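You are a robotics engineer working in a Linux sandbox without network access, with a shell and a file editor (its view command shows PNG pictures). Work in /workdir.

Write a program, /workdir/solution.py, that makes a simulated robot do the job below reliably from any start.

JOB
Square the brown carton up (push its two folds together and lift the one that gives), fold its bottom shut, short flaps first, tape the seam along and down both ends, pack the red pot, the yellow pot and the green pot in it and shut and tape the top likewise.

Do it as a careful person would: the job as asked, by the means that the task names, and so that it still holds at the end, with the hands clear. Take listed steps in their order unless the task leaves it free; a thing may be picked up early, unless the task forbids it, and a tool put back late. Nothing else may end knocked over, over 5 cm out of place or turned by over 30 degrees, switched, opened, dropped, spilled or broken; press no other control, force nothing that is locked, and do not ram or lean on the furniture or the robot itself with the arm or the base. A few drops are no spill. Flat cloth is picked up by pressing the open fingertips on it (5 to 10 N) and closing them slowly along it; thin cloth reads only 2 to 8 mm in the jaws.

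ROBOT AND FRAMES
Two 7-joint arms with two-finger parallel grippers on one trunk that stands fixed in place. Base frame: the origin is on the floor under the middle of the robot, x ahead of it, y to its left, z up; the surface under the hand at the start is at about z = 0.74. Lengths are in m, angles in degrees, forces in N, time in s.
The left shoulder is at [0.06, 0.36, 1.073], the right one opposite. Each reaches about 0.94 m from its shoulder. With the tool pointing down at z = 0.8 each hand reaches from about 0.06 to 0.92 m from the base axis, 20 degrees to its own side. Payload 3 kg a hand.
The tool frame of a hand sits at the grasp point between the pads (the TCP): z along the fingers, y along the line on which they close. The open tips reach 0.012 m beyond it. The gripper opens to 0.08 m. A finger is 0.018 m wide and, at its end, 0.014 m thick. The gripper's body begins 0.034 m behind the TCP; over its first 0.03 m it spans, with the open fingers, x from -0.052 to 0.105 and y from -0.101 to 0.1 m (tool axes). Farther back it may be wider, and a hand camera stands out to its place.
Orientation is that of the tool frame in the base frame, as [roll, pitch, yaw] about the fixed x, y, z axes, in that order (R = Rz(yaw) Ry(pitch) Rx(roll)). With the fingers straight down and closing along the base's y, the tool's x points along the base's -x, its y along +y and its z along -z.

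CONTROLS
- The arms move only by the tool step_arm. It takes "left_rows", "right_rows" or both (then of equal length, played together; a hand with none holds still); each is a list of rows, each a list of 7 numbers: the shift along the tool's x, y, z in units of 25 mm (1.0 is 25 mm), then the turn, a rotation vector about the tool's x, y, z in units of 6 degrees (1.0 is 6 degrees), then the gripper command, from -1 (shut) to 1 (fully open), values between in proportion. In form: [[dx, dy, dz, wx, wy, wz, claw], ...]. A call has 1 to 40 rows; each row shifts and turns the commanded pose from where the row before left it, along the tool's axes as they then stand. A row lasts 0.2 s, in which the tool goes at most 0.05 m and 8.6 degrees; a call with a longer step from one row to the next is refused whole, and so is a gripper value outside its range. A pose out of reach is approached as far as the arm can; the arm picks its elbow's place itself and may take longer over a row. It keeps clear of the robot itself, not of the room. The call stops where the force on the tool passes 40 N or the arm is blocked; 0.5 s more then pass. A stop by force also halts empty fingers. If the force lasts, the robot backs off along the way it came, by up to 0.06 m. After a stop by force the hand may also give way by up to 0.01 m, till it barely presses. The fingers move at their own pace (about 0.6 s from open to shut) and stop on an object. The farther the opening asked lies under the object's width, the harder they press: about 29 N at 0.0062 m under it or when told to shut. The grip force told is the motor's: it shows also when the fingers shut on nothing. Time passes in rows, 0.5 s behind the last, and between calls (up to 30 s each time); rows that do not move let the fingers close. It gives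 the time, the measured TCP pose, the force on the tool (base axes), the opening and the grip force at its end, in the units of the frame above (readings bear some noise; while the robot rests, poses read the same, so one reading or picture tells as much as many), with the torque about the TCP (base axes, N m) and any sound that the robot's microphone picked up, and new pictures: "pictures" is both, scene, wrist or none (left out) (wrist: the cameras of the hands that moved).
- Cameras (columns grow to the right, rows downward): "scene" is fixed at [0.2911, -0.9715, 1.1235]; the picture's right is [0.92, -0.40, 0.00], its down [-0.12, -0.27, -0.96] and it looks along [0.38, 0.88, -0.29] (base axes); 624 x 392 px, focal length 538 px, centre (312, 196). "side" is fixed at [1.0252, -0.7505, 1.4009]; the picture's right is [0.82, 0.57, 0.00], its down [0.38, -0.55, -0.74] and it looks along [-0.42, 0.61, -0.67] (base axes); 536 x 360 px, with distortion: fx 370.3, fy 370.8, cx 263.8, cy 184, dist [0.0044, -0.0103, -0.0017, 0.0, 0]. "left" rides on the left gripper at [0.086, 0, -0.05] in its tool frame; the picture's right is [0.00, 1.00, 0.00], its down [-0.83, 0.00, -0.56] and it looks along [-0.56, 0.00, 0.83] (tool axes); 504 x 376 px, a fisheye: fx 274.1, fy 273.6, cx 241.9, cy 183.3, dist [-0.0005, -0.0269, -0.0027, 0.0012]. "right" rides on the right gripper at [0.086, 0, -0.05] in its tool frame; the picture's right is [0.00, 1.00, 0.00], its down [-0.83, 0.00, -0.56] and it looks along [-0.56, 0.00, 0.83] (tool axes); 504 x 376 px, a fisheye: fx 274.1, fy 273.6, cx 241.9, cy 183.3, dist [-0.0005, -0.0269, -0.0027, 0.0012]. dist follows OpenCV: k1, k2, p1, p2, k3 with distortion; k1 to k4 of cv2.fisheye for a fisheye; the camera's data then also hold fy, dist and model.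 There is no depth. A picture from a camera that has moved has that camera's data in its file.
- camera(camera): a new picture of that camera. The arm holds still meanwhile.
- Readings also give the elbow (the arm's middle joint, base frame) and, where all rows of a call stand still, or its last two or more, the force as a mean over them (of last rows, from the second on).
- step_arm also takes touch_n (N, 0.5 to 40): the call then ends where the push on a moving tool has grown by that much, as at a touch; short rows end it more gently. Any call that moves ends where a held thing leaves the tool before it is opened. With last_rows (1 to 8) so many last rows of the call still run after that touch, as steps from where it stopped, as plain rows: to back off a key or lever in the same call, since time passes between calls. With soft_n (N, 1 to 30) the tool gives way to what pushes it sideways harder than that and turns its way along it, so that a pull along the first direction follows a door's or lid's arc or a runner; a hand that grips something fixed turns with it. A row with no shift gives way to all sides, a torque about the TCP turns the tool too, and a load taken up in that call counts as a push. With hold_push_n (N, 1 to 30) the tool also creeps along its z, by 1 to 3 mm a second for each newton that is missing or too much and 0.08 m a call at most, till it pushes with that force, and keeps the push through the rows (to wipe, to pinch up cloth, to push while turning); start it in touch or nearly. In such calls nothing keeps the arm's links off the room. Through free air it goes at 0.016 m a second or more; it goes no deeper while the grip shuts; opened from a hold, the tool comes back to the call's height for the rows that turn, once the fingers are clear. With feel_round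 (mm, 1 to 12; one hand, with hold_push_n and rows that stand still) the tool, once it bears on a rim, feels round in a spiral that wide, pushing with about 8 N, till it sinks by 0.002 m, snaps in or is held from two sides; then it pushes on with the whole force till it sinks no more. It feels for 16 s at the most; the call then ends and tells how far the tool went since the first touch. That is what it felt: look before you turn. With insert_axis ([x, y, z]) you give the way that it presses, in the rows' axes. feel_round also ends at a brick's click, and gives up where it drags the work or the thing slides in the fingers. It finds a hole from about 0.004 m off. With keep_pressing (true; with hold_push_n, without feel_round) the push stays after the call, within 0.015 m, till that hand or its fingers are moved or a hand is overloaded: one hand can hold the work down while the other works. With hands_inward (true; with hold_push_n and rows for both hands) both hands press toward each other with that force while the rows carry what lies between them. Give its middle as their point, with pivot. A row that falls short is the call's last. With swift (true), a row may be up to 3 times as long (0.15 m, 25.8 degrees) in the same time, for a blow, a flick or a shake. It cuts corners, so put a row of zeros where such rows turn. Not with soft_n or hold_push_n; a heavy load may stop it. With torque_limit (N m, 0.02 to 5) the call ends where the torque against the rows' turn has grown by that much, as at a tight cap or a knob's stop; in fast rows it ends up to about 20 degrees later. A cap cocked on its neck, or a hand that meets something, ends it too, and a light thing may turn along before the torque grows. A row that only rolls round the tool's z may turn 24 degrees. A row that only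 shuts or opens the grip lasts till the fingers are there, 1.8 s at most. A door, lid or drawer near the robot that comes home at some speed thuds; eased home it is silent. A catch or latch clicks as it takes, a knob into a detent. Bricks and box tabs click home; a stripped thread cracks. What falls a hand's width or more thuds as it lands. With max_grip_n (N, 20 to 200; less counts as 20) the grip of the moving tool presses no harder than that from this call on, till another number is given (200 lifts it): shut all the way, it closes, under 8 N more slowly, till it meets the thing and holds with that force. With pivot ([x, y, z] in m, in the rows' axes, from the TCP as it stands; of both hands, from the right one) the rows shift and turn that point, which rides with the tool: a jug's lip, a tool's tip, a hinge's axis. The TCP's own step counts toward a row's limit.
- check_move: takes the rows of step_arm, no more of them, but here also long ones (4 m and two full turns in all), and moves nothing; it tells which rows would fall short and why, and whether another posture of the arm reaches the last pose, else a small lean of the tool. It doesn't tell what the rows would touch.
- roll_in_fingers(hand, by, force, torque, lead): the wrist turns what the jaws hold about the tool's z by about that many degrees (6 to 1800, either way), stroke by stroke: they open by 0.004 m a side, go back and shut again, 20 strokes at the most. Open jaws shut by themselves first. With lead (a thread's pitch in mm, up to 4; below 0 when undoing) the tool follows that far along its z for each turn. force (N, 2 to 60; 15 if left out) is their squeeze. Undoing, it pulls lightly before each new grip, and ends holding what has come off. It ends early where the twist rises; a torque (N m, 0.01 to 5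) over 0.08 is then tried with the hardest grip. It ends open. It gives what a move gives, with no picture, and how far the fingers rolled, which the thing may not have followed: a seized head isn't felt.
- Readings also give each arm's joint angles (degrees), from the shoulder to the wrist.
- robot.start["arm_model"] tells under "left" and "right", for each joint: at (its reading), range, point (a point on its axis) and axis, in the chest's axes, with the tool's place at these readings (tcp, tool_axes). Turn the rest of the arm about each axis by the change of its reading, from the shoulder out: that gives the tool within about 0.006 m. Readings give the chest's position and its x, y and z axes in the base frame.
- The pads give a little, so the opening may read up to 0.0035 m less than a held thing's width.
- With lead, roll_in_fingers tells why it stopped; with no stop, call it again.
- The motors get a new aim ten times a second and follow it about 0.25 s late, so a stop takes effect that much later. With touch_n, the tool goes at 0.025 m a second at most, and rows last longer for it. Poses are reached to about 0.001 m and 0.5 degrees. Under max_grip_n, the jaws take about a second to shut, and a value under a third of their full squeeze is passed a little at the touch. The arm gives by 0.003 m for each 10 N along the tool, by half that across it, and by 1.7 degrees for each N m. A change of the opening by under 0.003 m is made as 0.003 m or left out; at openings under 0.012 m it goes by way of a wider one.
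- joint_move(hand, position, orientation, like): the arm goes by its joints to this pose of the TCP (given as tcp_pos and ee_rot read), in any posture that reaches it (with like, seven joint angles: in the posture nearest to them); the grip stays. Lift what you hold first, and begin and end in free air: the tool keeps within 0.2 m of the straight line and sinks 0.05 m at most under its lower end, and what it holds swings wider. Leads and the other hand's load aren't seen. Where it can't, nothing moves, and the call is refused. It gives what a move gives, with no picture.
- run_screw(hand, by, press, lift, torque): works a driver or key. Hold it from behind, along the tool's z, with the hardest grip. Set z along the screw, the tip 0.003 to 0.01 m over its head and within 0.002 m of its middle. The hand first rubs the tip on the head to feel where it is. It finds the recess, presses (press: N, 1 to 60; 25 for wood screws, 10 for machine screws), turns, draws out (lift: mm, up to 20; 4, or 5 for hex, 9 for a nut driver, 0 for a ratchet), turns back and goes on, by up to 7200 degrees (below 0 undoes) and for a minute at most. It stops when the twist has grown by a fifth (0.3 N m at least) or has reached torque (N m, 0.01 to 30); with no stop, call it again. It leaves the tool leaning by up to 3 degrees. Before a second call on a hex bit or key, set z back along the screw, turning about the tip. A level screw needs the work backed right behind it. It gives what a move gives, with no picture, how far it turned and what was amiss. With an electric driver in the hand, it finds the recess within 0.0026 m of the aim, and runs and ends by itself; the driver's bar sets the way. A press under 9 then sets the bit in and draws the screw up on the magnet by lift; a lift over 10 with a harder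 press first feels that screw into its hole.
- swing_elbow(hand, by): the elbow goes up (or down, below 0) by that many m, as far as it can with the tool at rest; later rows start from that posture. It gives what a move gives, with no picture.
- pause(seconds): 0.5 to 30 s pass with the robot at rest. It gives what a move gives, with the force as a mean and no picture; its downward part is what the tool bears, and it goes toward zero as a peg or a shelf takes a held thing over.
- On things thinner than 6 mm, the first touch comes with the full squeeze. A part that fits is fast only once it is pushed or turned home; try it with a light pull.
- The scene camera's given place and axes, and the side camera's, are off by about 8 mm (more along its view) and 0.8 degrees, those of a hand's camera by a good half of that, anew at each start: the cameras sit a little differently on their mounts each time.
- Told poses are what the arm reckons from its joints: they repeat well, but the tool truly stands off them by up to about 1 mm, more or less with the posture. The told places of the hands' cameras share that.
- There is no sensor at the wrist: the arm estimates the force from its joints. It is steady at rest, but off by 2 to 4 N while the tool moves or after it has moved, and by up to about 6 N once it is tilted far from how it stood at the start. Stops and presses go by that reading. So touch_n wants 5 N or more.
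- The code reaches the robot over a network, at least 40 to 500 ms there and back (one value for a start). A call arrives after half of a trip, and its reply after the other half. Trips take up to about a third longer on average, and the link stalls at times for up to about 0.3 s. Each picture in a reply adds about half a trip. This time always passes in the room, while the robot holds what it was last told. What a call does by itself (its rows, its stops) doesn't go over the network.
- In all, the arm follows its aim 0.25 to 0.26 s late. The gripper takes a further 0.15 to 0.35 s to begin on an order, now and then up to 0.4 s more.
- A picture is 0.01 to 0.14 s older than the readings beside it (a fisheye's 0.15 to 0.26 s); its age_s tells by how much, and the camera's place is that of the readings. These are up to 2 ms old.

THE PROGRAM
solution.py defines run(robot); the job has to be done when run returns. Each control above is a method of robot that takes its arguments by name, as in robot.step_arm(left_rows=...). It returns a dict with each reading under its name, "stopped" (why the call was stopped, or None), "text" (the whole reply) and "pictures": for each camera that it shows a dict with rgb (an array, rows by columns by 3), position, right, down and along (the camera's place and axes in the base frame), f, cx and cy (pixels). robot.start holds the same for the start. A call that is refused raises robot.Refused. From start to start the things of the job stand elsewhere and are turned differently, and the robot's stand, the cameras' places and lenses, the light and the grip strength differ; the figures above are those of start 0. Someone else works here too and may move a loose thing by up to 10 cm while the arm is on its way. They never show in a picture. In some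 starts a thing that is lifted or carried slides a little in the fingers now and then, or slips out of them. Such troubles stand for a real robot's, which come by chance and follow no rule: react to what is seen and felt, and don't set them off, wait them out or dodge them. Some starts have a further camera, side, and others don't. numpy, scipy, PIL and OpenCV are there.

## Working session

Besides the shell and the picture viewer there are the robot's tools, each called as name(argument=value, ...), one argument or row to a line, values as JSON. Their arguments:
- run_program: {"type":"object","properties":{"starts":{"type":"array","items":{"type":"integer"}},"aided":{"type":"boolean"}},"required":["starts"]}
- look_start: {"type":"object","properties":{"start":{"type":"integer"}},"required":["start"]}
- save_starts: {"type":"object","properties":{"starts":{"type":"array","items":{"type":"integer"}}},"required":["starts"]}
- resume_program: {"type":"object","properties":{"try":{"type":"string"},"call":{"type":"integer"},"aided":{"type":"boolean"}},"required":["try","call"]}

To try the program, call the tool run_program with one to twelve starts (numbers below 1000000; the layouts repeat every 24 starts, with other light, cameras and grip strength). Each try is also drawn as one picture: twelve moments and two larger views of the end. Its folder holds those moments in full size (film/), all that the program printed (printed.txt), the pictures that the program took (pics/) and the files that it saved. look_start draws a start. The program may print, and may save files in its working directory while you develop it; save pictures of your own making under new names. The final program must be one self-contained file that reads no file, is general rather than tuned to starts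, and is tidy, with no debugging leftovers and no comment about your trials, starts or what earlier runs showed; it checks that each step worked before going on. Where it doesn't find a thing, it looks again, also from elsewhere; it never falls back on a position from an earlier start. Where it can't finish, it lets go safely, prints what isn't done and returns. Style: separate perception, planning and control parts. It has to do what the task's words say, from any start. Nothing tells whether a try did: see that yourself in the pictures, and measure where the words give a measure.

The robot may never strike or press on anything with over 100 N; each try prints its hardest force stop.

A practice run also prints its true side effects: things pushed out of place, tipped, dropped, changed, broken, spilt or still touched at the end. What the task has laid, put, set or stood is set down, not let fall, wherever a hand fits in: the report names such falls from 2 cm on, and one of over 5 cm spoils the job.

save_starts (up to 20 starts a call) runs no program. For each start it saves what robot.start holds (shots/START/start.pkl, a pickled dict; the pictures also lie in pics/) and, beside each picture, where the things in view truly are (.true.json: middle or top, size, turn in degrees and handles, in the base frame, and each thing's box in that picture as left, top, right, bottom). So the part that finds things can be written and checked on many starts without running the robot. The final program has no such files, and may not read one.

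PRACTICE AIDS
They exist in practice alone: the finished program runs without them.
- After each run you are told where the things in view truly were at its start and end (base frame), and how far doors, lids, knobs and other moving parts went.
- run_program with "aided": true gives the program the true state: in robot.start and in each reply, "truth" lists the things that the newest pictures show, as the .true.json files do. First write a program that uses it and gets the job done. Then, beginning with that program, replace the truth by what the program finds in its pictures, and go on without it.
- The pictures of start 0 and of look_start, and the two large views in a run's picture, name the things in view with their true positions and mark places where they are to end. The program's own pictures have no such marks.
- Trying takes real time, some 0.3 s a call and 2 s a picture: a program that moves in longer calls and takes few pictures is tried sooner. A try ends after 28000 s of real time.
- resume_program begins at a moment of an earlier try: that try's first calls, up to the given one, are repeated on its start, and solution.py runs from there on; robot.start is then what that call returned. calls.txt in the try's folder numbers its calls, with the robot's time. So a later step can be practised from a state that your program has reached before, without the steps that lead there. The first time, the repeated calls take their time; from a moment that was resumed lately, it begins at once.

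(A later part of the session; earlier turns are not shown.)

run_program(
  starts=[41,34,42,35,27,39],
  aided=true,
)

```text
start 41: the program ran to its end; ended at 582 s after 409 calls; force stops 0; side effects: none; picture: runs/079_start41/film.png
truly, at the start (base frame, m): brown carton middle [0.671, -0.167, 0.742], turned -92.0 degrees; red pot middle [0.55, 0.119, 0.76], turned -1.0 degrees; brown carton inside top [0.626, -0.165, 0.818], turned -92.0 degrees; yellow pot middle [0.502, -0.014, 0.76], turned 105.0 degrees; green pot middle [0.699, 0.071, 0.76], turned -85.0 degrees; brown carton back bottom flap middle [0.576, -0.313, 0.751], turned to 0.0 degrees (shut 90.0, open 0.0); brown carton right bottom flap middle [0.578, -0.348, 0.744], turned to -0.0 degrees (shut 90.0, open 0.0); brown carton front bottom flap middle [0.582, -0.163, 0.742], turned to 0.0 degrees (shut 90.0, open 0.0); brown carton back wall middle [0.665, -0.316, 0.751], turned to 178.0 degrees (shut 90.0, open 0.0); brown carton right wall middle [0.663, -0.352, 0.744], turned to 2.0 degrees (shut 90.0, open 0.0); brown carton left bottom flap middle [0.588, -0.128, 0.748], turned to 0.0 degrees (shut 90.0, open 0.0); brown carton left wall middle [0.672, -0.132, 0.748], turned to 2.0 degrees (shut 90.0, open 0.0); brown carton back top flap middle [0.754, -0.32, 0.751], turned to 0.0 degrees (shut 90.0, open 0.0); brown carton right top flap middle [0.748, -0.355, 0.744], turned to -0.0 degrees (shut 90.0, open 0.0); brown carton front top flap middle [0.76, -0.17, 0.742], turned to 0.0 degrees (shut 90.0, open 0.0); brown carton left top flap middle [0.757, -0.135, 0.748], turned to 0.0 degrees (shut 90.0, open 0.0)
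truly, at the end (base frame, m): brown carton middle [0.538, 0.043, 0.866], turned 162.0 degrees; red pot middle [0.566, 0.2, 0.76], turned -1.0 degrees; brown carton inside top [0.514, -0.03, 0.911], turned 162.0 degrees; yellow pot middle [0.476, 0.246, 0.76], turned 105.0 degrees; green pot middle [0.731, 0.14, 0.76], turned -85.0 degrees; brown carton back bottom flap middle [0.494, -0.072, 0.94], turned to 53.2 degrees (shut 90.0, open 0.0); brown carton front bottom flap middle [0.529, 0.014, 0.94], turned to 53.2 degrees (shut 90.0, open 0.0); brown carton right bottom flap middle [0.441, -0.007, 0.914], turned to 88.8 degrees (shut 90.0, open 0.0); red tape gun middle [0.676, -0.557, 0.769], turned -4.0 degrees; brown carton left bottom flap middle [0.582, -0.051, 0.914], turned to 88.8 degrees (shut 90.0, open 0.0); brown carton right wall middle [0.405, 0.006, 0.866], turned to 87.4 degrees (shut 90.0, open 0.0); brown carton back wall middle [0.484, -0.101, 0.866], turned to 92.6 degrees (shut 90.0, open 0.0); brown carton left wall middle [0.617, -0.064, 0.866], turned to 87.4 degrees (shut 90.0, open 0.0); brown carton right top flap middle [0.405, 0.006, 0.782], turned to -0.0 degrees (shut 90.0, open 0.0); brown carton back top flap middle [0.484, -0.1, 0.778], turned to 0.6 degrees (shut 90.0, open 0.0); brown carton front top flap middle [0.538, 0.042, 0.778], turned to 1.4 degrees (shut 90.0, open 0.0)
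truly, parts that move: brown carton back bottom flap turns from 90 (shut) to 0 (open) degrees: 0 at the start, -4.9 to 90.3 on the way, 53.2 at the end; brown carton right bottom flap turns from 90 (shut) to 0 (open) degrees: -0 at the start, -0 to 162 on the way, 88.8 at the end; brown carton front bottom flap turns from 90 (shut) to 0 (open) degrees: 0 at the start, -4.7 to 90.3 on the way, 53.2 at the end; brown carton back wall turns from 90 (shut) to 0 (open) degrees: 178 at the start, 45 to 178 on the way, 92.6 at the end; brown carton right wall turns from 90 (shut) to 0 (open) degrees: 2 at the start, 2 to 135 on the way, 87.4 at the end; brown carton left bottom flap turns from 90 (shut) to 0 (open) degrees: 0 at the start, 0 to 163.3 on the way, 88.8 at the end; brown carton left wall turns from 90 (shut) to 0 (open) degrees: 2 at the start, 2 to 135 on the way, 87.4 at the end; brown carton back top flap turns from 90 (shut) to 0 (open) degrees: 0 at the start, -0.3 to 1.6 on the way, 0.6 at the end
The tape gun has slid in the fingers.
The tape does not stick.
The arms cannot reach it.
The arms cannot reach it.
The tape does not stick.
FAILED 7 tape the bottom

start 34: the program ran to its end; ended at 848 s after 489 calls; force stops 0; side effects: none; picture: runs/079_start34/film.png
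truly, at the start (base frame, m): brown carton middle [0.665, -0.204, 0.742], turned -112.0 degrees; red pot middle [0.725, 0.012, 0.76], turned 104.0 degrees; brown carton inside top [0.623, -0.187, 0.818], turned -112.0 degrees; yellow pot middle [0.682, 0.204, 0.76], turned -68.0 degrees; green pot middle [0.811, 0.093, 0.76], turned -1.0 degrees; brown carton back bottom flap middle [0.526, -0.309, 0.751], turned to 0.0 degrees (shut 90.0, open 0.0); brown carton front bottom flap middle [0.582, -0.17, 0.742], turned to 0.0 degrees (shut 90.0, open 0.0); brown carton left bottom flap middle [0.599, -0.139, 0.748], turned to 0.0 degrees (shut 90.0, open 0.0); brown carton right bottom flap middle [0.516, -0.343, 0.744], turned to -0.0 degrees (shut 90.0, open 0.0); brown carton back wall middle [0.608, -0.343, 0.751], turned to 178.0 degrees (shut 90.0, open 0.0); brown carton left wall middle [0.678, -0.171, 0.748], turned to 2.0 degrees (shut 90.0, open 0.0); brown carton right wall middle [0.594, -0.375, 0.744], turned to 2.0 degrees (shut 90.0, open 0.0); brown carton back top flap middle [0.69, -0.376, 0.751], turned to 0.0 degrees (shut 90.0, open 0.0); brown carton front top flap middle [0.747, -0.238, 0.742], turned to 0.0 degrees (shut 90.0, open 0.0); brown carton left top flap middle [0.756, -0.204, 0.748], turned to 0.0 degrees (shut 90.0, open 0.0); brown carton right top flap middle [0.673, -0.407, 0.744], turned to -0.0 degrees (shut 90.0, open 0.0)
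truly, at the end (base frame, m): brown carton middle [0.586, 0.029, 0.792], turned -19.0 degrees; red pot middle [0.56, 0.006, 0.765], turned 134.0 degrees; brown carton inside top [0.561, -0.043, 0.748], turned -19.0 degrees; yellow pot middle [0.53, -0.082, 0.765], turned -66.0 degrees; green pot middle [0.576, -0.049, 0.765], turned -29.0 degrees; brown carton left top flap middle [0.492, -0.019, 0.839], turned to 90.2 degrees (shut 90.0, open 0.0); brown carton front top flap middle [0.573, -0.007, 0.843], turned to 90.3 degrees (shut 90.0, open 0.0); brown carton back top flap middle [0.549, -0.08, 0.843], turned to 90.2 degrees (shut 90.0, open 0.0); brown carton left wall middle [0.455, -0.007, 0.792], turned to 89.6 degrees (shut 90.0, open 0.0); brown carton right top flap middle [0.631, -0.068, 0.839], turned to 90.1 degrees (shut 90.0, open 0.0); brown carton back wall middle [0.536, -0.116, 0.792], turned to 90.4 degrees (shut 90.0, open 0.0); brown carton left bottom flap middle [0.492, -0.019, 0.745], turned to 89.7 degrees (shut 90.0, open 0.0); brown carton right wall middle [0.667, -0.081, 0.792], turned to 89.6 degrees (shut 90.0, open 0.0); brown carton front bottom flap middle [0.573, -0.007, 0.742], turned to 90.0 degrees (shut 90.0, open 0.0); brown carton back bottom flap middle [0.549, -0.08, 0.742], turned to 90.0 degrees (shut 90.0, open 0.0)
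truly, parts that move: brown carton back bottom flap turns from 90 (shut) to 0 (open) degrees: 0 at the start, -3.9 to 90.4 on the way, 90 at the end; brown carton front bottom flap turns from 90 (shut) to 0 (open) degrees: 0 at the start, -4 to 90.4 on the way, 90 at the end; brown carton left bottom flap turns from 90 (shut) to 0 (open) degrees: 0 at the start, 0 to 161.6 on the way, 89.7 at the end; brown carton right bottom flap turns from 90 (shut) to 0 (open) degrees: -0 at the start, -0 to 161 on the way, 89.7 at the end; brown carton back wall turns from 90 (shut) to 0 (open) degrees: 178 at the start, 45 to 178 on the way, 90.4 at the end; brown carton left wall turns from 90 (shut) to 0 (open) degrees: 2 at the start, 2 to 135 on the way, 89.6 at the end; brown carton right wall turns from 90 (shut) to 0 (open) degrees: 2 at the start, 2 to 135 on the way, 89.6 at the end; brown carton back top flap turns from 90 (shut) to 0 (open) degrees: 0 at the start, -103.3 to 90.4 on the way, 90.2 at the end
done 489 calls

start 42: the program ran to its end; ended at 954 s after 473 calls; force stops 0; side effects: none; picture: runs/079_start42/film.png
truly, at the start (base frame, m): brown carton middle [0.709, -0.12, 0.742], turned -89.0 degrees; red pot middle [0.534, -0.024, 0.76], turned -10.0 degrees; brown carton inside top [0.665, -0.121, 0.818], turned -89.0 degrees; yellow pot middle [0.58, 0.102, 0.76], turned 163.0 degrees; green pot middle [0.693, 0.049, 0.76], turned -110.0 degrees; brown carton back bottom flap middle [0.623, -0.272, 0.751], turned to 0.0 degrees (shut 90.0, open 0.0); brown carton right bottom flap middle [0.628, -0.307, 0.744], turned to -0.0 degrees (shut 90.0, open 0.0); brown carton front bottom flap middle [0.62, -0.122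, 0.742], turned to 0.0 degrees (shut 90.0, open 0.0); brown carton left bottom flap middle [0.624, -0.087, 0.748], turned to 0.0 degrees (shut 90.0, open 0.0); brown carton back wall middle [0.712, -0.27, 0.751], turned to 178.0 degrees (shut 90.0, open 0.0); brown carton right wall middle [0.713, -0.305, 0.744], turned to 2.0 degrees (shut 90.0, open 0.0); brown carton left wall middle [0.709, -0.085, 0.748], turned to 2.0 degrees (shut 90.0, open 0.0); brown carton left top flap middle [0.793, -0.083, 0.748], turned to 0.0 degrees (shut 90.0, open 0.0); brown carton back top flap middle [0.801, -0.268, 0.751], turned to 0.0 degrees (shut 90.0, open 0.0); brown carton right top flap middle [0.798, -0.303, 0.744], turned to -0.0 degrees (shut 90.0, open 0.0); brown carton front top flap middle [0.798, -0.118, 0.742], turned to 0.0 degrees (shut 90.0, open 0.0)
truly, at the end (base frame, m): brown carton middle [0.625, 0.031, 0.792], turned -18.0 degrees; red pot middle [0.601, 0.007, 0.765], turned -7.0 degrees; brown carton inside top [0.602, -0.042, 0.748], turned -18.0 degrees; yellow pot middle [0.57, -0.082, 0.766], turned 166.0 degrees; green pot middle [0.616, -0.048, 0.765], turned -108.0 degrees; brown carton left top flap middle [0.533, -0.02, 0.839], turned to 90.0 degrees (shut 90.0, open 0.0); brown carton front top flap middle [0.614, -0.005, 0.843], turned to 90.3 degrees (shut 90.0, open 0.0); brown carton back top flap middle [0.593, -0.08, 0.843], turned to 90.2 degrees (shut 90.0, open 0.0); brown carton left wall middle [0.497, -0.009, 0.792], turned to 88.8 degrees (shut 90.0, open 0.0); brown carton back wall middle [0.581, -0.116, 0.792], turned to 91.2 degrees (shut 90.0, open 0.0); brown carton right top flap middle [0.673, -0.066, 0.839], turned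 to 90.0 degrees (shut 90.0, open 0.0); brown carton left bottom flap middle [0.533, -0.02, 0.745], turned to 89.7 degrees (shut 90.0, open 0.0); brown carton right wall middle [0.71, -0.077, 0.792], turned to 88.8 degrees (shut 90.0, open 0.0); brown carton front bottom flap middle [0.614, -0.005, 0.742], turned to 90.0 degrees (shut 90.0, open 0.0); brown carton back bottom flap middle [0.593, -0.08, 0.742], turned to 90.0 degrees (shut 90.0, open 0.0)
truly, parts that move: brown carton back bottom flap turns from 90 (shut) to 0 (open) degrees: 0 at the start, -4.2 to 90.4 on the way, 90 at the end; brown carton right bottom flap turns from 90 (shut) to 0 (open) degrees: -0 at the start, -0 to 159.4 on the way, 89.7 at the end; brown carton front bottom flap turns from 90 (shut) to 0 (open) degrees: 0 at the start, -4 to 90.4 on the way, 90 at the end; brown carton left bottom flap turns from 90 (shut) to 0 (open) degrees: 0 at the start, 0 to 165.1 on the way, 89.7 at the end; brown carton back wall turns from 90 (shut) to 0 (open) degrees: 178 at the start, 45 to 178 on the way, 91.2 at the end; brown carton right wall turns from 90 (shut) to 0 (open) degrees: 2 at the start, 2 to 135 on the way, 88.8 at the end; brown carton left wall turns from 90 (shut) to 0 (open) degrees: 2 at the start, 2 to 135 on the way, 88.8 at the end; brown carton left top flap turns from 90 (shut) to 0 (open) degrees: 0 at the start, 0 to 163 on the way, 90 at the end
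The red pot has moved.
done 473 calls

start 35: the program ran to its end; ended at 790 s after 479 calls; force stops 0; side effects: none; picture: runs/079_start35/film.png
truly, at the start (base frame, m): brown carton middle [0.591, -0.124, 0.742], turned -93.0 degrees; red pot middle [0.498, 0.083, 0.76], turned 54.0 degrees; brown carton inside top [0.547, -0.122, 0.818], turned -93.0 degrees; yellow pot middle [0.605, 0.142, 0.76], turned -122.0 degrees; green pot middle [0.732, 0.064, 0.76], turned -72.0 degrees; brown carton back wall middle [0.583, -0.274, 0.751], turned to 178.0 degrees (shut 90.0, open 0.0); brown carton back top flap middle [0.671, -0.279, 0.751], turned to 0.0 degrees (shut 90.0, open 0.0); brown carton right wall middle [0.581, -0.309, 0.744], turned to 2.0 degrees (shut 90.0, open 0.0); brown carton right top flap middle [0.665, -0.314, 0.744], turned to -0.0 degrees (shut 90.0, open 0.0); brown carton back bottom flap middle [0.494, -0.269, 0.751], turned to 0.0 degrees (shut 90.0, open 0.0); brown carton right bottom flap middle [0.496, -0.304, 0.744], turned to -0.0 degrees (shut 90.0, open 0.0); red tape gun middle [0.629, -0.486, 0.769], turned 31.0 degrees; brown carton front top flap middle [0.68, -0.13, 0.742], turned to 0.0 degrees (shut 90.0, open 0.0); brown carton left wall middle [0.593, -0.089, 0.748], turned to 2.0 degrees (shut 90.0, open 0.0); brown carton left top flap middle [0.678, -0.094, 0.748], turned to 0.0 degrees (shut 90.0, open 0.0); brown carton front bottom flap middle [0.503, -0.119, 0.742], turned to 0.0 degrees (shut 90.0, open 0.0)
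truly, at the end (base frame, m): brown carton middle [0.634, 0.028, 0.792], turned -20.0 degrees; red pot middle [0.609, 0.006, 0.765], turned 60.0 degrees; brown carton inside top [0.608, -0.044, 0.748], turned -20.0 degrees; yellow pot middle [0.578, -0.081, 0.765], turned -119.0 degrees; green pot middle [0.625, -0.048, 0.765], turned -69.0 degrees; brown carton left top flap middle [0.539, -0.02, 0.839], turned to 90.0 degrees (shut 90.0, open 0.0); brown carton front top flap middle [0.621, -0.008, 0.843], turned to 90.3 degrees (shut 90.0, open 0.0); brown carton back top flap middle [0.596, -0.081, 0.843], turned to 90.2 degrees (shut 90.0, open 0.0); brown carton left wall middle [0.503, -0.007, 0.792], turned to 89.7 degrees (shut 90.0, open 0.0); brown carton back wall middle [0.583, -0.117, 0.792], turned to 90.3 degrees (shut 90.0, open 0.0); brown carton right top flap middle [0.678, -0.07, 0.839], turned to 90.0 degrees (shut 90.0, open 0.0); brown carton left bottom flap middle [0.539, -0.02, 0.745], turned to 89.7 degrees (shut 90.0, open 0.0); brown carton right wall middle [0.714, -0.082, 0.792], turned to 89.7 degrees (shut 90.0, open 0.0); brown carton front bottom flap middle [0.621, -0.008, 0.742], turned to 90.0 degrees (shut 90.0, open 0.0); brown carton back bottom flap middle [0.596, -0.081, 0.742], turned to 90.0 degrees (shut 90.0, open 0.0)
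truly, parts that move: brown carton back wall turns from 90 (shut) to 0 (open) degrees: 178 at the start, 45 to 178 on the way, 90.3 at the end; brown carton back top flap turns from 90 (shut) to 0 (open) degrees: 0 at the start, -102.8 to 90.3 on the way, 90.2 at the end; brown carton right wall turns from 90 (shut) to 0 (open) degrees: 2 at the start, 2 to 135 on the way, 89.7 at the end; brown carton right top flap turns from 90 (shut) to 0 (open) degrees: -0 at the start, -0.7 to 161.1 on the way, 90 at the end; brown carton back bottom flap turns from 90 (shut) to 0 (open) degrees: 0 at the start, -4.7 to 90.4 on the way, 90 at the end; brown carton right bottom flap turns from 90 (shut) to 0 (open) degrees: -0 at the start, -0 to 166.2 on the way, 89.7 at the end; brown carton front top flap turns from 90 (shut) to 0 (open) degrees: 0 at the start, -103 to 90.3 on the way, 90.3 at the end; brown carton left wall turns from 90 (shut) to 0 (open) degrees: 2 at the start, 2 to 135 on the way, 89.7 at the end
A move was cut short: stopped in row 8 (left hand): the force on the tool changed by as mu
done 478 calls

start 27: the program ran to its end; ended at 866 s after 524 calls; force stops 0; side effects: none; picture: runs/079_start27/film.png
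truly, at the start (base frame, m): brown carton middle [0.595, -0.156, 0.742], turned -111.0 degrees; red pot middle [0.57, 0.049, 0.76], turned -54.0 degrees; brown carton inside top [0.553, -0.14, 0.818], turned -111.0 degrees; yellow pot middle [0.621, 0.172, 0.76], turned -141.0 degrees; green pot middle [0.475, 0.218, 0.76], turned -13.0 degrees; brown carton back bottom flap middle [0.458, -0.263, 0.751], turned to 0.0 degrees (shut 90.0, open 0.0); brown carton front bottom flap middle [0.512, -0.124, 0.742], turned to 0.0 degrees (shut 90.0, open 0.0); brown carton back wall middle [0.54, -0.296, 0.751], turned to 178.0 degrees (shut 90.0, open 0.0); brown carton right bottom flap middle [0.448, -0.297, 0.744], turned to -0.0 degrees (shut 90.0, open 0.0); brown carton left bottom flap middle [0.529, -0.092, 0.748], turned to 0.0 degrees (shut 90.0, open 0.0); brown carton right wall middle [0.527, -0.328, 0.744], turned to 2.0 degrees (shut 90.0, open 0.0); brown carton left wall middle [0.608, -0.123, 0.748], turned to 2.0 degrees (shut 90.0, open 0.0); brown carton back top flap middle [0.623, -0.328, 0.751], turned to 0.0 degrees (shut 90.0, open 0.0); brown carton front top flap middle [0.678, -0.188, 0.742], turned to 0.0 degrees (shut 90.0, open 0.0); brown carton right top flap middle [0.607, -0.359, 0.744], turned to -0.0 degrees (shut 90.0, open 0.0); brown carton left top flap middle [0.687, -0.154, 0.748], turned to 0.0 degrees (shut 90.0, open 0.0)
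truly, at the end (base frame, m): brown carton middle [0.6, 0.031, 0.792], turned -20.0 degrees; red pot middle [0.575, 0.008, 0.765], turned 70.0 degrees; brown carton inside top [0.574, -0.041, 0.748], turned -20.0 degrees; yellow pot middle [0.544, -0.078, 0.765], turned -140.0 degrees; green pot middle [0.59, -0.046, 0.765], turned -11.0 degrees; brown carton left top flap middle [0.505, -0.016, 0.839], turned to 90.1 degrees (shut 90.0, open 0.0); brown carton front top flap middle [0.587, -0.005, 0.843], turned to 90.3 degrees (shut 90.0, open 0.0); brown carton back top flap middle [0.562, -0.078, 0.843], turned to 90.2 degrees (shut 90.0, open 0.0); brown carton left wall middle [0.469, -0.003, 0.792], turned to 89.4 degrees (shut 90.0, open 0.0); brown carton back wall middle [0.548, -0.114, 0.792], turned to 90.6 degrees (shut 90.0, open 0.0); brown carton right top flap middle [0.643, -0.067, 0.839], turned to 90.1 degrees (shut 90.0, open 0.0); brown carton left bottom flap middle [0.505, -0.016, 0.745], turned to 89.7 degrees (shut 90.0, open 0.0); brown carton right wall middle [0.679, -0.08, 0.792], turned to 89.4 degrees (shut 90.0, open 0.0); brown carton front bottom flap middle [0.587, -0.005, 0.742], turned to 90.0 degrees (shut 90.0, open 0.0); brown carton back bottom flap middle [0.562, -0.078, 0.742], turned to 90.0 degrees (shut 90.0, open 0.0)
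truly, parts that move: brown carton back bottom flap turns from 90 (shut) to 0 (open) degrees: 0 at the start, -3.6 to 90.4 on the way, 90 at the end; brown carton front bottom flap turns from 90 (shut) to 0 (open) degrees: 0 at the start, -4 to 90.4 on the way, 90 at the end; brown carton back wall turns from 90 (shut) to 0 (open) degrees: 178 at the start, 45 to 178 on the way, 90.6 at the end; brown carton right bottom flap turns from 90 (shut) to 0 (open) degrees: -0 at the start, -0 to 161.2 on the way, 89.7 at the end; brown carton left bottom flap turns from 90 (shut) to 0 (open) degrees: 0 at the start, 0 to 162.8 on the way, 89.7 at the end; brown carton right wall turns from 90 (shut) to 0 (open) degrees: 2 at the start, 2 to 135 on the way, 89.4 at the end; brown carton left wall turns from 90 (shut) to 0 (open) degrees: 2 at the start, 2 to 135 on the way, 89.4 at the end; brown carton back top flap turns from 90 (shut) to 0 (open) degrees: 0 at the start, -102.9 to 90.4 on the way, 90.2 at the end
The yellow pot has moved.
done 524 calls

start 39: the program ran to its end; ended at 999 s after 581 calls; force stops 0; side effects: none; picture: runs/079_start39/film.png
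truly, at the start (base frame, m): brown carton middle [0.678, -0.224, 0.742], turned -94.0 degrees; red pot middle [0.579, 0.12, 0.76], turned 61.0 degrees; brown carton inside top [0.634, -0.22, 0.818], turned -94.0 degrees; yellow pot middle [0.673, -0.028, 0.76], turned 68.0 degrees; green pot middle [0.666, 0.137, 0.76], turned 19.0 degrees; brown carton left bottom flap middle [0.596, -0.182, 0.748], turned to 0.0 degrees (shut 90.0, open 0.0); brown carton front bottom flap middle [0.59, -0.217, 0.742], turned to 0.0 degrees (shut 90.0, open 0.0); brown carton back bottom flap middle [0.578, -0.366, 0.751], turned to 0.0 degrees (shut 90.0, open 0.0); brown carton left wall middle [0.681, -0.189, 0.748], turned to 2.0 degrees (shut 90.0, open 0.0); brown carton right bottom flap middle [0.579, -0.402, 0.744], turned to -0.0 degrees (shut 90.0, open 0.0); brown carton back wall middle [0.667, -0.373, 0.751], turned to 178.0 degrees (shut 90.0, open 0.0); brown carton right wall middle [0.664, -0.409, 0.744], turned to 2.0 degrees (shut 90.0, open 0.0); brown carton left top flap middle [0.766, -0.195, 0.748], turned to 0.0 degrees (shut 90.0, open 0.0); brown carton front top flap middle [0.767, -0.231, 0.742], turned to 0.0 degrees (shut 90.0, open 0.0); brown carton back top flap middle [0.755, -0.38, 0.751], turned to 0.0 degrees (shut 90.0, open 0.0); brown carton right top flap middle [0.749, -0.415, 0.744], turned to -0.0 degrees (shut 90.0, open 0.0)
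truly, at the end (base frame, m): brown carton middle [0.625, 0.036, 0.792], turned -19.0 degrees; red pot middle [0.599, 0.014, 0.765], turned 154.0 degrees; brown carton inside top [0.6, -0.037, 0.748], turned -19.0 degrees; yellow pot middle [0.569, -0.075, 0.765], turned 70.0 degrees; green pot middle [0.614, -0.041, 0.765], turned 20.0 degrees; brown carton left top flap middle [0.531, -0.012, 0.839], turned to 90.0 degrees (shut 90.0, open 0.0); brown carton front top flap middle [0.612, 0.0, 0.843], turned to 90.3 degrees (shut 90.0, open 0.0); brown carton back top flap middle [0.588, -0.074, 0.843], turned to 90.2 degrees (shut 90.0, open 0.0); brown carton left wall middle [0.494, 0.0, 0.792], turned to 89.4 degrees (shut 90.0, open 0.0); brown carton right top flap middle [0.67, -0.061, 0.839], turned to 90.0 degrees (shut 90.0, open 0.0); brown carton back wall middle [0.575, -0.11, 0.792], turned to 90.6 degrees (shut 90.0, open 0.0); brown carton left bottom flap middle [0.531, -0.012, 0.745], turned to 89.7 degrees (shut 90.0, open 0.0); brown carton right wall middle [0.706, -0.074, 0.792], turned to 89.4 degrees (shut 90.0, open 0.0); brown carton front bottom flap middle [0.612, 0.0, 0.742], turned to 90.0 degrees (shut 90.0, open 0.0); brown carton back bottom flap middle [0.588, -0.074, 0.742], turned to 90.0 degrees (shut 90.0, open 0.0)
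truly, parts that move: brown carton left bottom flap turns from 90 (shut) to 0 (open) degrees: 0 at the start, 0 to 161.7 on the way, 89.7 at the end; brown carton front bottom flap turns from 90 (shut) to 0 (open) degrees: 0 at the start, -4.7 to 90.5 on the way, 90 at the end; brown carton back bottom flap turns from 90 (shut) to 0 (open) degrees: 0 at the start, -4.8 to 90.4 on the way, 90 at the end; brown carton left wall turns from 90 (shut) to 0 (open) degrees: 2 at the start, 2 to 135 on the way, 89.4 at the end; brown carton right bottom flap turns from 90 (shut) to 0 (open) degrees: -0 at the start, -0 to 160.3 on the way, 89.7 at the end; brown carton back wall turns from 90 (shut) to 0 (open) degrees: 178 at the start, 45 to 178 on the way, 90.6 at the end; brown carton right wall turns from 90 (shut) to 0 (open) degrees: 2 at the start, 2 to 135 on the way, 89.4 at the end; brown carton left top flap turns from 90 (shut) to 0 (open) degrees: 0 at the start, 0 to 160.8 on the way, 90 at the end
The yellow pot has moved.
The tape does not stick.
done 574 calls
```

```bash
cd /workdir && cp -r src src_079 && ls && wc -l src/* && cat runs/079_start41/log.txt | grep -v "low score" | tail -120
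```

```text
__pycache__
build.sh
data
dev
mk.sh
pics
runs
shots
solution.py
src
src_062
src_079
start0
tools
v
  309 src/1_common.py
  340 src/2_perception.py
  775 src/3_planning.py
   81 src/4_control.py
  529 src/5_job.py
   10 src/6_run.py
 2044 total
  #213 FAIL step_arm a move was cut short: stopped in row 9 (right hand): the force on the tool changed by as much as was asked; the commanded pose now
 #214 326s grip(hand, plan["off"][hand][0].opening) r lag[0.0 0.0 0.0] F[1 1 -1] o60.0 roller[0. 0. 0.]  G0
 #215 328s ["off"], 0.02) r lag[0.4 0.0 0.1] F[0 1 -2] o60.0   
 #219 cam l #220 cam r ov0.97    find_carton B(0.5627 -0.0546 -22.5 90.0 0.0 90/88 92/92) | front [0.594, 0.015, 0.866] yaw 157.0 tilt 90 M [ 0.5635 -0.0555  0.917 ] bb=53 fb=53 lb=88 rb=88 rw=89
 #221 cam l #222 cam r ov0.88    find_pot red T(0.5657 0.2002 0.0) | [0.566, 0.2, 0.76]
 #223 cam l #224 cam r ov0.73    find_pot yellow T(0.4753 0.2465 0.0) | [0.476, 0.246, 0.76]
 #225 cam l #226 cam r ov0.84    find_pot green T(0.7307 0.1400 0.0) | [0.731, 0.14, 0.76]
 #227 cam l #228 cam r ov0.97    find_carton B(0.5625 -0.0548 -22.4 89.9 0.0 90/85 92/92) | front [0.594, 0.015, 0.866] yaw 157.0 tilt 90 M [ 0.5635 -0.0555  0.917 ] bb=53 fb=53 lb=88 rb=88 rw=89
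 #229 cam l #230 cam r    taped 0.00
 #233 cam l #234 cam r ov0.97 #235 342s creep(list(plan.values())[1]) l lag[0.1 -0.1 0.1] F[0 -1 -0] o69.6   
 #236 cam l #237 cam r ov0.98 #238 346s hold["press"], 0.004) l lag[-0.3 1.0 -8.2] F[-3 1 15] o68.0   
 #241 cam r ov0.97    find_gun T(0.5761 -0.5678 -3.8) | [[0.575, -0.568, 0.769]] -4.0
 #242 355s creep(plan["grip"]) r lag[0.5 -0.5 -0.1] F[1 1 -0] o60.0   
 #243 cam r ov1.00 #244 358s grip(hand, 0) r lag[1.2 -0.5 -0.3] F[2 0 -0] o22.0   G21
 INHAND red ta [-30.  18.   0.] tilt 0 #245 cam r    handle_width 145.0
 #246 360s ["lift"], 0.025) r lag[0.5 -0.2 0.1] F[1 -0 -3] o22.0 roller[0.6 0.1 0.9]  
 INHAND red ta [-30.  18.   4.] tilt 7 #247 cam r    handle_width 181.5
    tilt 0
 INHAND red ta [-30.  17.   4.] tilt 97 #251 cam r    handle_width 188.0
 #252 370s taping.plan()["ready"], 0.02) r lag[-0.1 -0.4 0.2] F[0 -3 -4] o22.0 roller[ 0.1 -0.7  0.2]  
 #253 372s taping.plan()[phase], 0.004) r lag[-0.9 0.9 0.1] F[4 -4 -4] o22.0 roller[-2.9  1.7  0.5]  
 #254 373s taping.plan()[phase]) r lag[-1.2 0.6 -0.1] F[3 -4 -6] o22.0 roller[-3.7  1.9  0.4]  
 #255 374s taping.plan()[phase]) r lag[-1.1 1.2 -0.0] F[4 -4 -6] o22.0 roller[-3.9  2.2  0.6]  
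 #256 375s taping.plan()[phase]) r lag[-1.6 1.0 0.1] F[3 -5 -5] o22.2 roller[-4.4  2.3  0.7]  
 #257 376s taping.plan()[phase]) r lag[-1.1 1.2 -0.6] F[4 -5 -6] o22.4 roller[-4.   2.2  0. ]  
 #258 377s taping.plan()[phase]) r lag[-1.3 0.9 -0.3] F[4 -4 -5] o22.4 roller[-4.1  2.3  0.3]  
 #259 378s taping.plan()[phase]) r lag[-1.1 1.3 -0.6] F[4 -5 -6] o22.6 roller[-4.   2.3  0. ]  
 #260 379s taping.plan()[phase]) r lag[-1.7 1.0 0.3] F[5 -5 -5] o22.8 roller[-4.6  2.3  0.9]  
 #261 380s taping.plan()[phase]) r lag[-1.6 1.7 -0.3] F[4 -5 -5] o22.8 roller[-4.6  2.6  0.3]  
 #262 381s taping.plan()[phase]) r lag[-0.9 1.2 -0.4] F[4 -5 -4] o23.2 roller[-4.   2.3  0.3]  
 #263 382s taping.plan()[phase]) r lag[-1.5 0.6 -0.3] F[3 -6 -5] o23.2 roller[-4.5  2.   0.3]  
!! TROUBLE the tape does not stick
 #264 385s grip(hand, pose.opening) l lag[-0.6 1.9 -14.5] F[-1 0 6] o79.6 roller[-3.6  1.   0.5]  G0
 #265 387s {hand: [back, shifted(back, np.clip(1.0 l lag[-0.0 0.1 0.2] F[0 -1 -1] o80.0 roller[ 0.1 -0.8  0.4]  
 #266 388s {hand: [back, shifted(back, np.clip(1.0 r lag[-0.4 -0.1 0.6] F[-2 -4 -5] o22.0 roller[-0.  -0.4  0.5]  
 #269 397s ["lower"], 0.015) r lag[0.5 -0.2 0.8] F[1 0 -5] o22.0 roller[ 0.4 -0.5  0.8]  
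  #270 FAIL step_arm a move was cut short: stopped in row 9 (right hand): the force on the tool changed by as much as was asked; the commanded pose now
 #271 401s grip(hand, plan["off"][hand][0].opening) r lag[-0.1 0.0 0.0] F[3 0 1] o60.0 roller[-0.1  0.   0. ]  G0
 #272 403s ["off"], 0.02) r lag[0.3 -0.2 -0.2] F[0 0 -1] o60.0   
 #276 cam l #277 cam r ov0.98    find_carton B(0.5381 -0.0429 -21.1 89.2 0.0 90/89 92/92) | front [0.568, 0.028, 0.866] yaw 159.0 tilt 90 M [ 0.539 -0.043  0.917] bb=53 fb=53 lb=88 rb=88 rw=89
 #278 cam l #279 cam r ov0.88    find_pot red T(0.5656 0.2003 0.0) | [0.566, 0.2, 0.76]
 #280 cam l #281 cam r ov0.60    find_pot yellow T(0.4758 0.2440 0.0) | [0.476, 0.246, 0.76]
 #282 cam l #283 cam r ov0.81    find_pot green T(0.7306 0.1403 0.0) | [0.731, 0.14, 0.76]
 #284 cam l #285 cam r ov0.98    find_carton B(0.5379 -0.0430 -20.9 89.2 0.0 90/86 92/92) | front [0.568, 0.028, 0.866] yaw 159.0 tilt 90 M [ 0.539 -0.043  0.917] bb=53 fb=53 lb=88 rb=88 rw=89
 #286 cam l #287 cam r    taped 0.00
 #290 cam l #291 cam r ov0.97 #292 419s creep(list(plan.values())[1]) l lag[-0.0 -0.3 -0.5] F[-0 -1 -1] o70.0   
 #293 cam l #294 cam r ov0.99 #295 422s hold["press"], 0.004) l lag[-0.5 0.8 -8.3] F[-2 2 17] o68.6   
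 #298 cam r ov0.97    find_gun T(0.5799 -0.5684 -3.8) | [[0.579, -0.568, 0.769]] -4.0
 #299 432s creep(plan["grip"]) r lag[0.6 0.0 -0.3] F[1 -0 -0] o60.0   
 #300 cam r ov0.99 #301 434s grip(hand, 0) r lag[0.7 -0.2 -0.7] F[1 0 0] o22.0   G21
 INHAND red ta [-30.  17.   1.] tilt 0 #302 cam r    handle_width 143.0
 #303 437s ["lift"], 0.025) r lag[0.9 -0.9 0.3] F[1 1 -6] o22.0 roller[ 1.  -0.6  1.9]  
 INHAND red ta [-30.  18.   0.] tilt 1 #304 cam r    handle_width 145.0
    tilt 0
!! TROUBLE the arms cannot reach it
 #305 442s grip(hand, pose.opening) l lag[-1.7 2.2 -14.9] F[0 2 8] o79.2 roller[ 0.8 -0.6  0.8]  G0
 #306 444s {hand: [back, shifted(back, np.clip(1.0 l lag[0.1 0.4 0.8] F[0 -1 0] o79.6 roller[ 0.6 -0.5  1. ]  
 #309 449s ["lower"], 0.015) r lag[-0.3 0.0 0.5] F[-0 1 -4] o22.0 roller[-0.3 -0.   0.4]  
 #310 452s settle(plan["set"]) r lag[-0.4 -0.1 -0.9] F[1 0 -1] o22.0 roller[-0.3  0.2 -2.7]  
 #311 454s grip(hand, plan["off"][hand][0].opening) r lag[-0.4 0.0 0.1] F[1 1 -0] o60.0 roller[-0.3  0.3  0.4]  G0
 #312 456s ["off"], 0.02) r lag[0.2 -0.4 0.6] F[1 0 -1] o60.0   
 #316 cam l #317 cam r ov0.98    find_carton B(0.5370 -0.0418 -20.8 88.8 0.0 90/87 92/92) | front [0.567, 0.029, 0.866] yaw 159.0 tilt 90 M [ 0.538 -0.042  0.917] bb=53 fb=53 lb=88 rb=88 rw=88
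 #318 cam l #319 cam r ov0.88    find_pot red T(0.5655 0.2002 0.0) | [0.566, 0.2, 0.76]
 #320 cam l #321 cam r ov0.57    find_pot yellow T(0.4755 0.2445 0.0) | [0.476, 0.246, 0.76]
 #322 cam l #323 cam r ov0.80    find_pot green T(0.7306 0.1402 0.0) | [0.731, 0.14, 0.76]
 #324 cam l #325 cam r ov0.98    find_carton B(0.5369 -0.0422 -20.7 88.5 0.0 90/82 92/92) | front [0.567, 0.029, 0.866] yaw 159.0 tilt 90 M [ 0.538 -0.042  0.917] bb=53 fb=53 lb=88 rb=88 rw=88
 #326 cam l #327 cam r    taped 0.00
 #330 cam l #331 cam r ov0.98 #332 470s creep(list(plan.values())[1]) l lag[-0.0 0.4 -0.1] F[-0 -0 0] o69.6   
 #333 cam l #334 cam r ov0.99 #335 474s hold["press"], 0.004) l lag[-0.4 1.1 -8.2] F[-3 3 15] o68.2   
 #338 cam r ov0.96    find_gun T(0.5802 -0.5684 -3.9) | [[0.58, -0.568, 0.769]] -4.0
 #339 484s creep(plan["grip"]) r lag[0.5 -0.6 -0.2] F[0 0 1] o60.0   
 #340 cam r ov0.99 #341 486s grip(hand, 0) r lag[0.7 -0.2 -0.6] F[-0 0 4] o22.0   G21
 INHAND red ta [-31.  18.   1.] tilt 0 #342 cam r    handle_width 145.0
 #343 489s ["lift"], 0.025) r lag[1.1 -0.3 0.0] F[0 1 -6] o22.0 roller[ 1.1 -0.3  0.8]  
 INHAND red ta [-31.  18.   1.] tilt 1 #344 cam r    handle_width 145.5
    tilt 0
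!! TROUBLE the arms cannot reach it
 #345 493s grip(hand, pose.opening) l lag[-1.0 2.6 -14.9] F[-0 1 6] o79.6 roller[ 0.7 -0.8  0.9]  G0
 #346 496s {hand: [back, shifted(back, np.clip(1.0 l lag[-0.2 -0.0 0.2] F[0 -1 -0] o80.0 roller[ 0.6 -0.7  1. ]  
 #349 501s ["lower"], 0.015) r lag[0.0 0.0 0.1] F[1 -0 -5] o22.0 roller[-0.1 -0.3 -0.4]  
 #350 503s settle(plan["set"]) r lag[-0.8 0.1 -0.7] F[0 2 -1] o22.0 roller[-0.8  0.1 -2.8]  
 #351 505s grip(hand, plan["off"][hand][0].opening) r lag[0.1 -0.8 0.5] F[0 1 0] o60.0 roller[ 0.1 -0.8  0.8]  G0
 #352 507s ["off"], 0.02) r lag[0.2 0.0 0.8] F[1 1 -1] o60.0   
 #356 cam l #357 cam r ov0.98    find_carton B(0.5362 -0.0408 -20.4 88.2 0.0 90/87 92/92) | front [0.566, 0.03, 0.866] yaw 159.0 tilt 90 M [ 0.537 -0.041  0.917] bb=53 fb=53 lb=89 rb=89 rw=88
 #358 cam l #359 cam r ov0.87    find_pot red T(0.5655 0.2002 0.0) | [0.566, 0.2, 0.76]
 #360 cam l #361 cam r ov0.65    find_pot yellow T(0.4753 0.2437 0.0) | [0.476, 0.246, 0.76]
 #362 cam l #363 cam r ov0.79    find_pot green T(0.7305 0.1402 0.0) | [0.731, 0.14, 0.76]
 #364 cam l #365 cam r ov0.98    find_carton B(0.5362 -0.0409 -20.4 88.1 0.0 90/85 92/92) | front [0.566, 0.03, 0.866] yaw 159.0 tilt 90 M [ 0.537 -0.041  0.917] bb=53 fb=53 lb=89 rb=89 rw=88
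 #366 cam l #367 cam r    taped 0.00
 #370 cam l #371 cam r ov0.98 #372 522s creep(list(plan.values())[1]) l lag[0.5 0.4 -0.4] F[-1 0 0] o70.0   
 #373 cam l #374 cam r ov0.99 #375 526s hold["press"], 0.004) l lag[-0.3 1.3 -8.1] F[-3 0 15] o68.8   
 #378 cam r ov0.97    find_gun T(0.5818 -0.5683 -4.1) | [[0.581, -0.568, 0.769]] -4.0
 #379 535s creep(plan["grip"]) r lag[0.1 0.2 -0.2] F[0 0 -0] o60.0   
 #380 cam r ov0.99 #381 538s grip(hand, 0) r lag[0.4 -0.1 -0.7] F[-1 0 4] o22.0   G22
 INHAND red ta [-30.  18.   1.] tilt 0 #382 cam r    handle_width 143.5
 #383 540s ["lift"], 0.025) r lag[0.0 -0.2 0.0] F[1 1 -5] o22.0 roller[-0.1 -0.5  0.8]  
 INHAND red ta [-29.  18.   2.] tilt 2 #384 cam r    handle_width 148.5
    tilt 0
 INHAND red ta [-29.  18.   2.] tilt 92 #387 cam r    handle_width 154.5
 #388 549s taping.plan()["ready"], 0.02) r lag[0.5 -0.3 -0.1] F[-1 -3 -5] o22.0 roller[ 0.9 -0.4 -0.2]  
 #389 551s taping.plan()[phase], 0.004) r lag[-0.4 0.5 0.1] F[3 -5 -5] o22.0 roller[-2.9  1.6  0.6]  
 #390 552s taping.plan()[phase]) r lag[-0.4 1.2 -0.1] F[4 -4 -6] o22.0 roller[-3.1  2.3  0.5]  
 #391 553s taping.plan()[phase]) r lag[-1.1 0.4 -0.2] F[4 -5 -5] o22.0 roller[-3.8  1.8  0.4]  
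 #392 554s taping.plan()[phase]) r lag[-0.8 1.2 -0.3] F[4 -4 -4] o22.4 roller[-3.6  2.5  0.3]  
 #393 555s taping.plan()[phase]) r lag[-0.7 1.1 -0.1] F[4 -5 -5] o22.4 roller[-3.6  2.1  0.5]  
 #394 556s taping.plan()[phase]) r lag[-1.2 1.1 -0.5] F[4 -5 -5] o22.4 roller[-4.   2.4  0.1]  
 #395 556s taping.plan()[phase]) r lag[-1.0 1.2 -0.1] F[3 -4 -6] o22.6 roller[-3.9  2.5  0.5]  
 #396 558s taping.plan()[phase]) r lag[-1.5 1.1 -0.0] F[3 -5 -6] o22.8 roller[-4.4  2.4  0.6]  
 #397 558s taping.plan()[phase]) r lag[-1.2 1.3 -0.3] F[4 -4 -5] o22.8 roller[-4.2  2.6  0.3]  
 #398 559s taping.plan()[phase]) r lag[-1.3 0.9 -0.2] F[4 -4 -6] o23.2 roller[-4.2  2.5  0.4]  
 #399 560s taping.plan()[phase]) r lag[-1.1 1.3 0.2] F[4 -4 -5] o23.2 roller[-4.1  2.7  0.8]  
!! TROUBLE the tape does not stick
 #400 563s grip(hand, pose.opening) l lag[-1.1 1.7 -14.6] F[-2 -1 5] o79.0 roller[-3.1  2.   0.4]  G0
 #401 565s {hand: [back, shifted(back, np.clip(1.0 l lag[-0.1 -0.2 0.3] F[-2 -1 -0] o79.6 roller[ 0.5 -0.3  0.1]  
 #402 567s {hand: [back, shifted(back, np.clip(1.0 r lag[-0.3 -0.1 0.3] F[-2 -2 -6] o22.0 roller[ 0.3 -0.1  0.2]  
 #405 575s ["lower"], 0.015) r lag[0.1 -0.3 0.4] F[2 1 -3] o22.0 roller[ 0.  -0.6  1. ]  
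 #406 578s settle(plan["set"]) r lag[-0.2 -0.3 -1.2] F[2 0 1] o22.0 roller[-0.3 -0.6 -2.4]  
 #407 580s grip(hand, plan["off"][hand][0].opening) r lag[0.3 -0.2 -1.1] F[1 -0 -0] o60.0 roller[ 0.2 -0.8 -2.2]  G0
 #408 582s ["off"], 0.02) r lag[0.4 -0.2 0.9] F[1 1 -0] o60.0   
FAILED 7 tape the bottom
```

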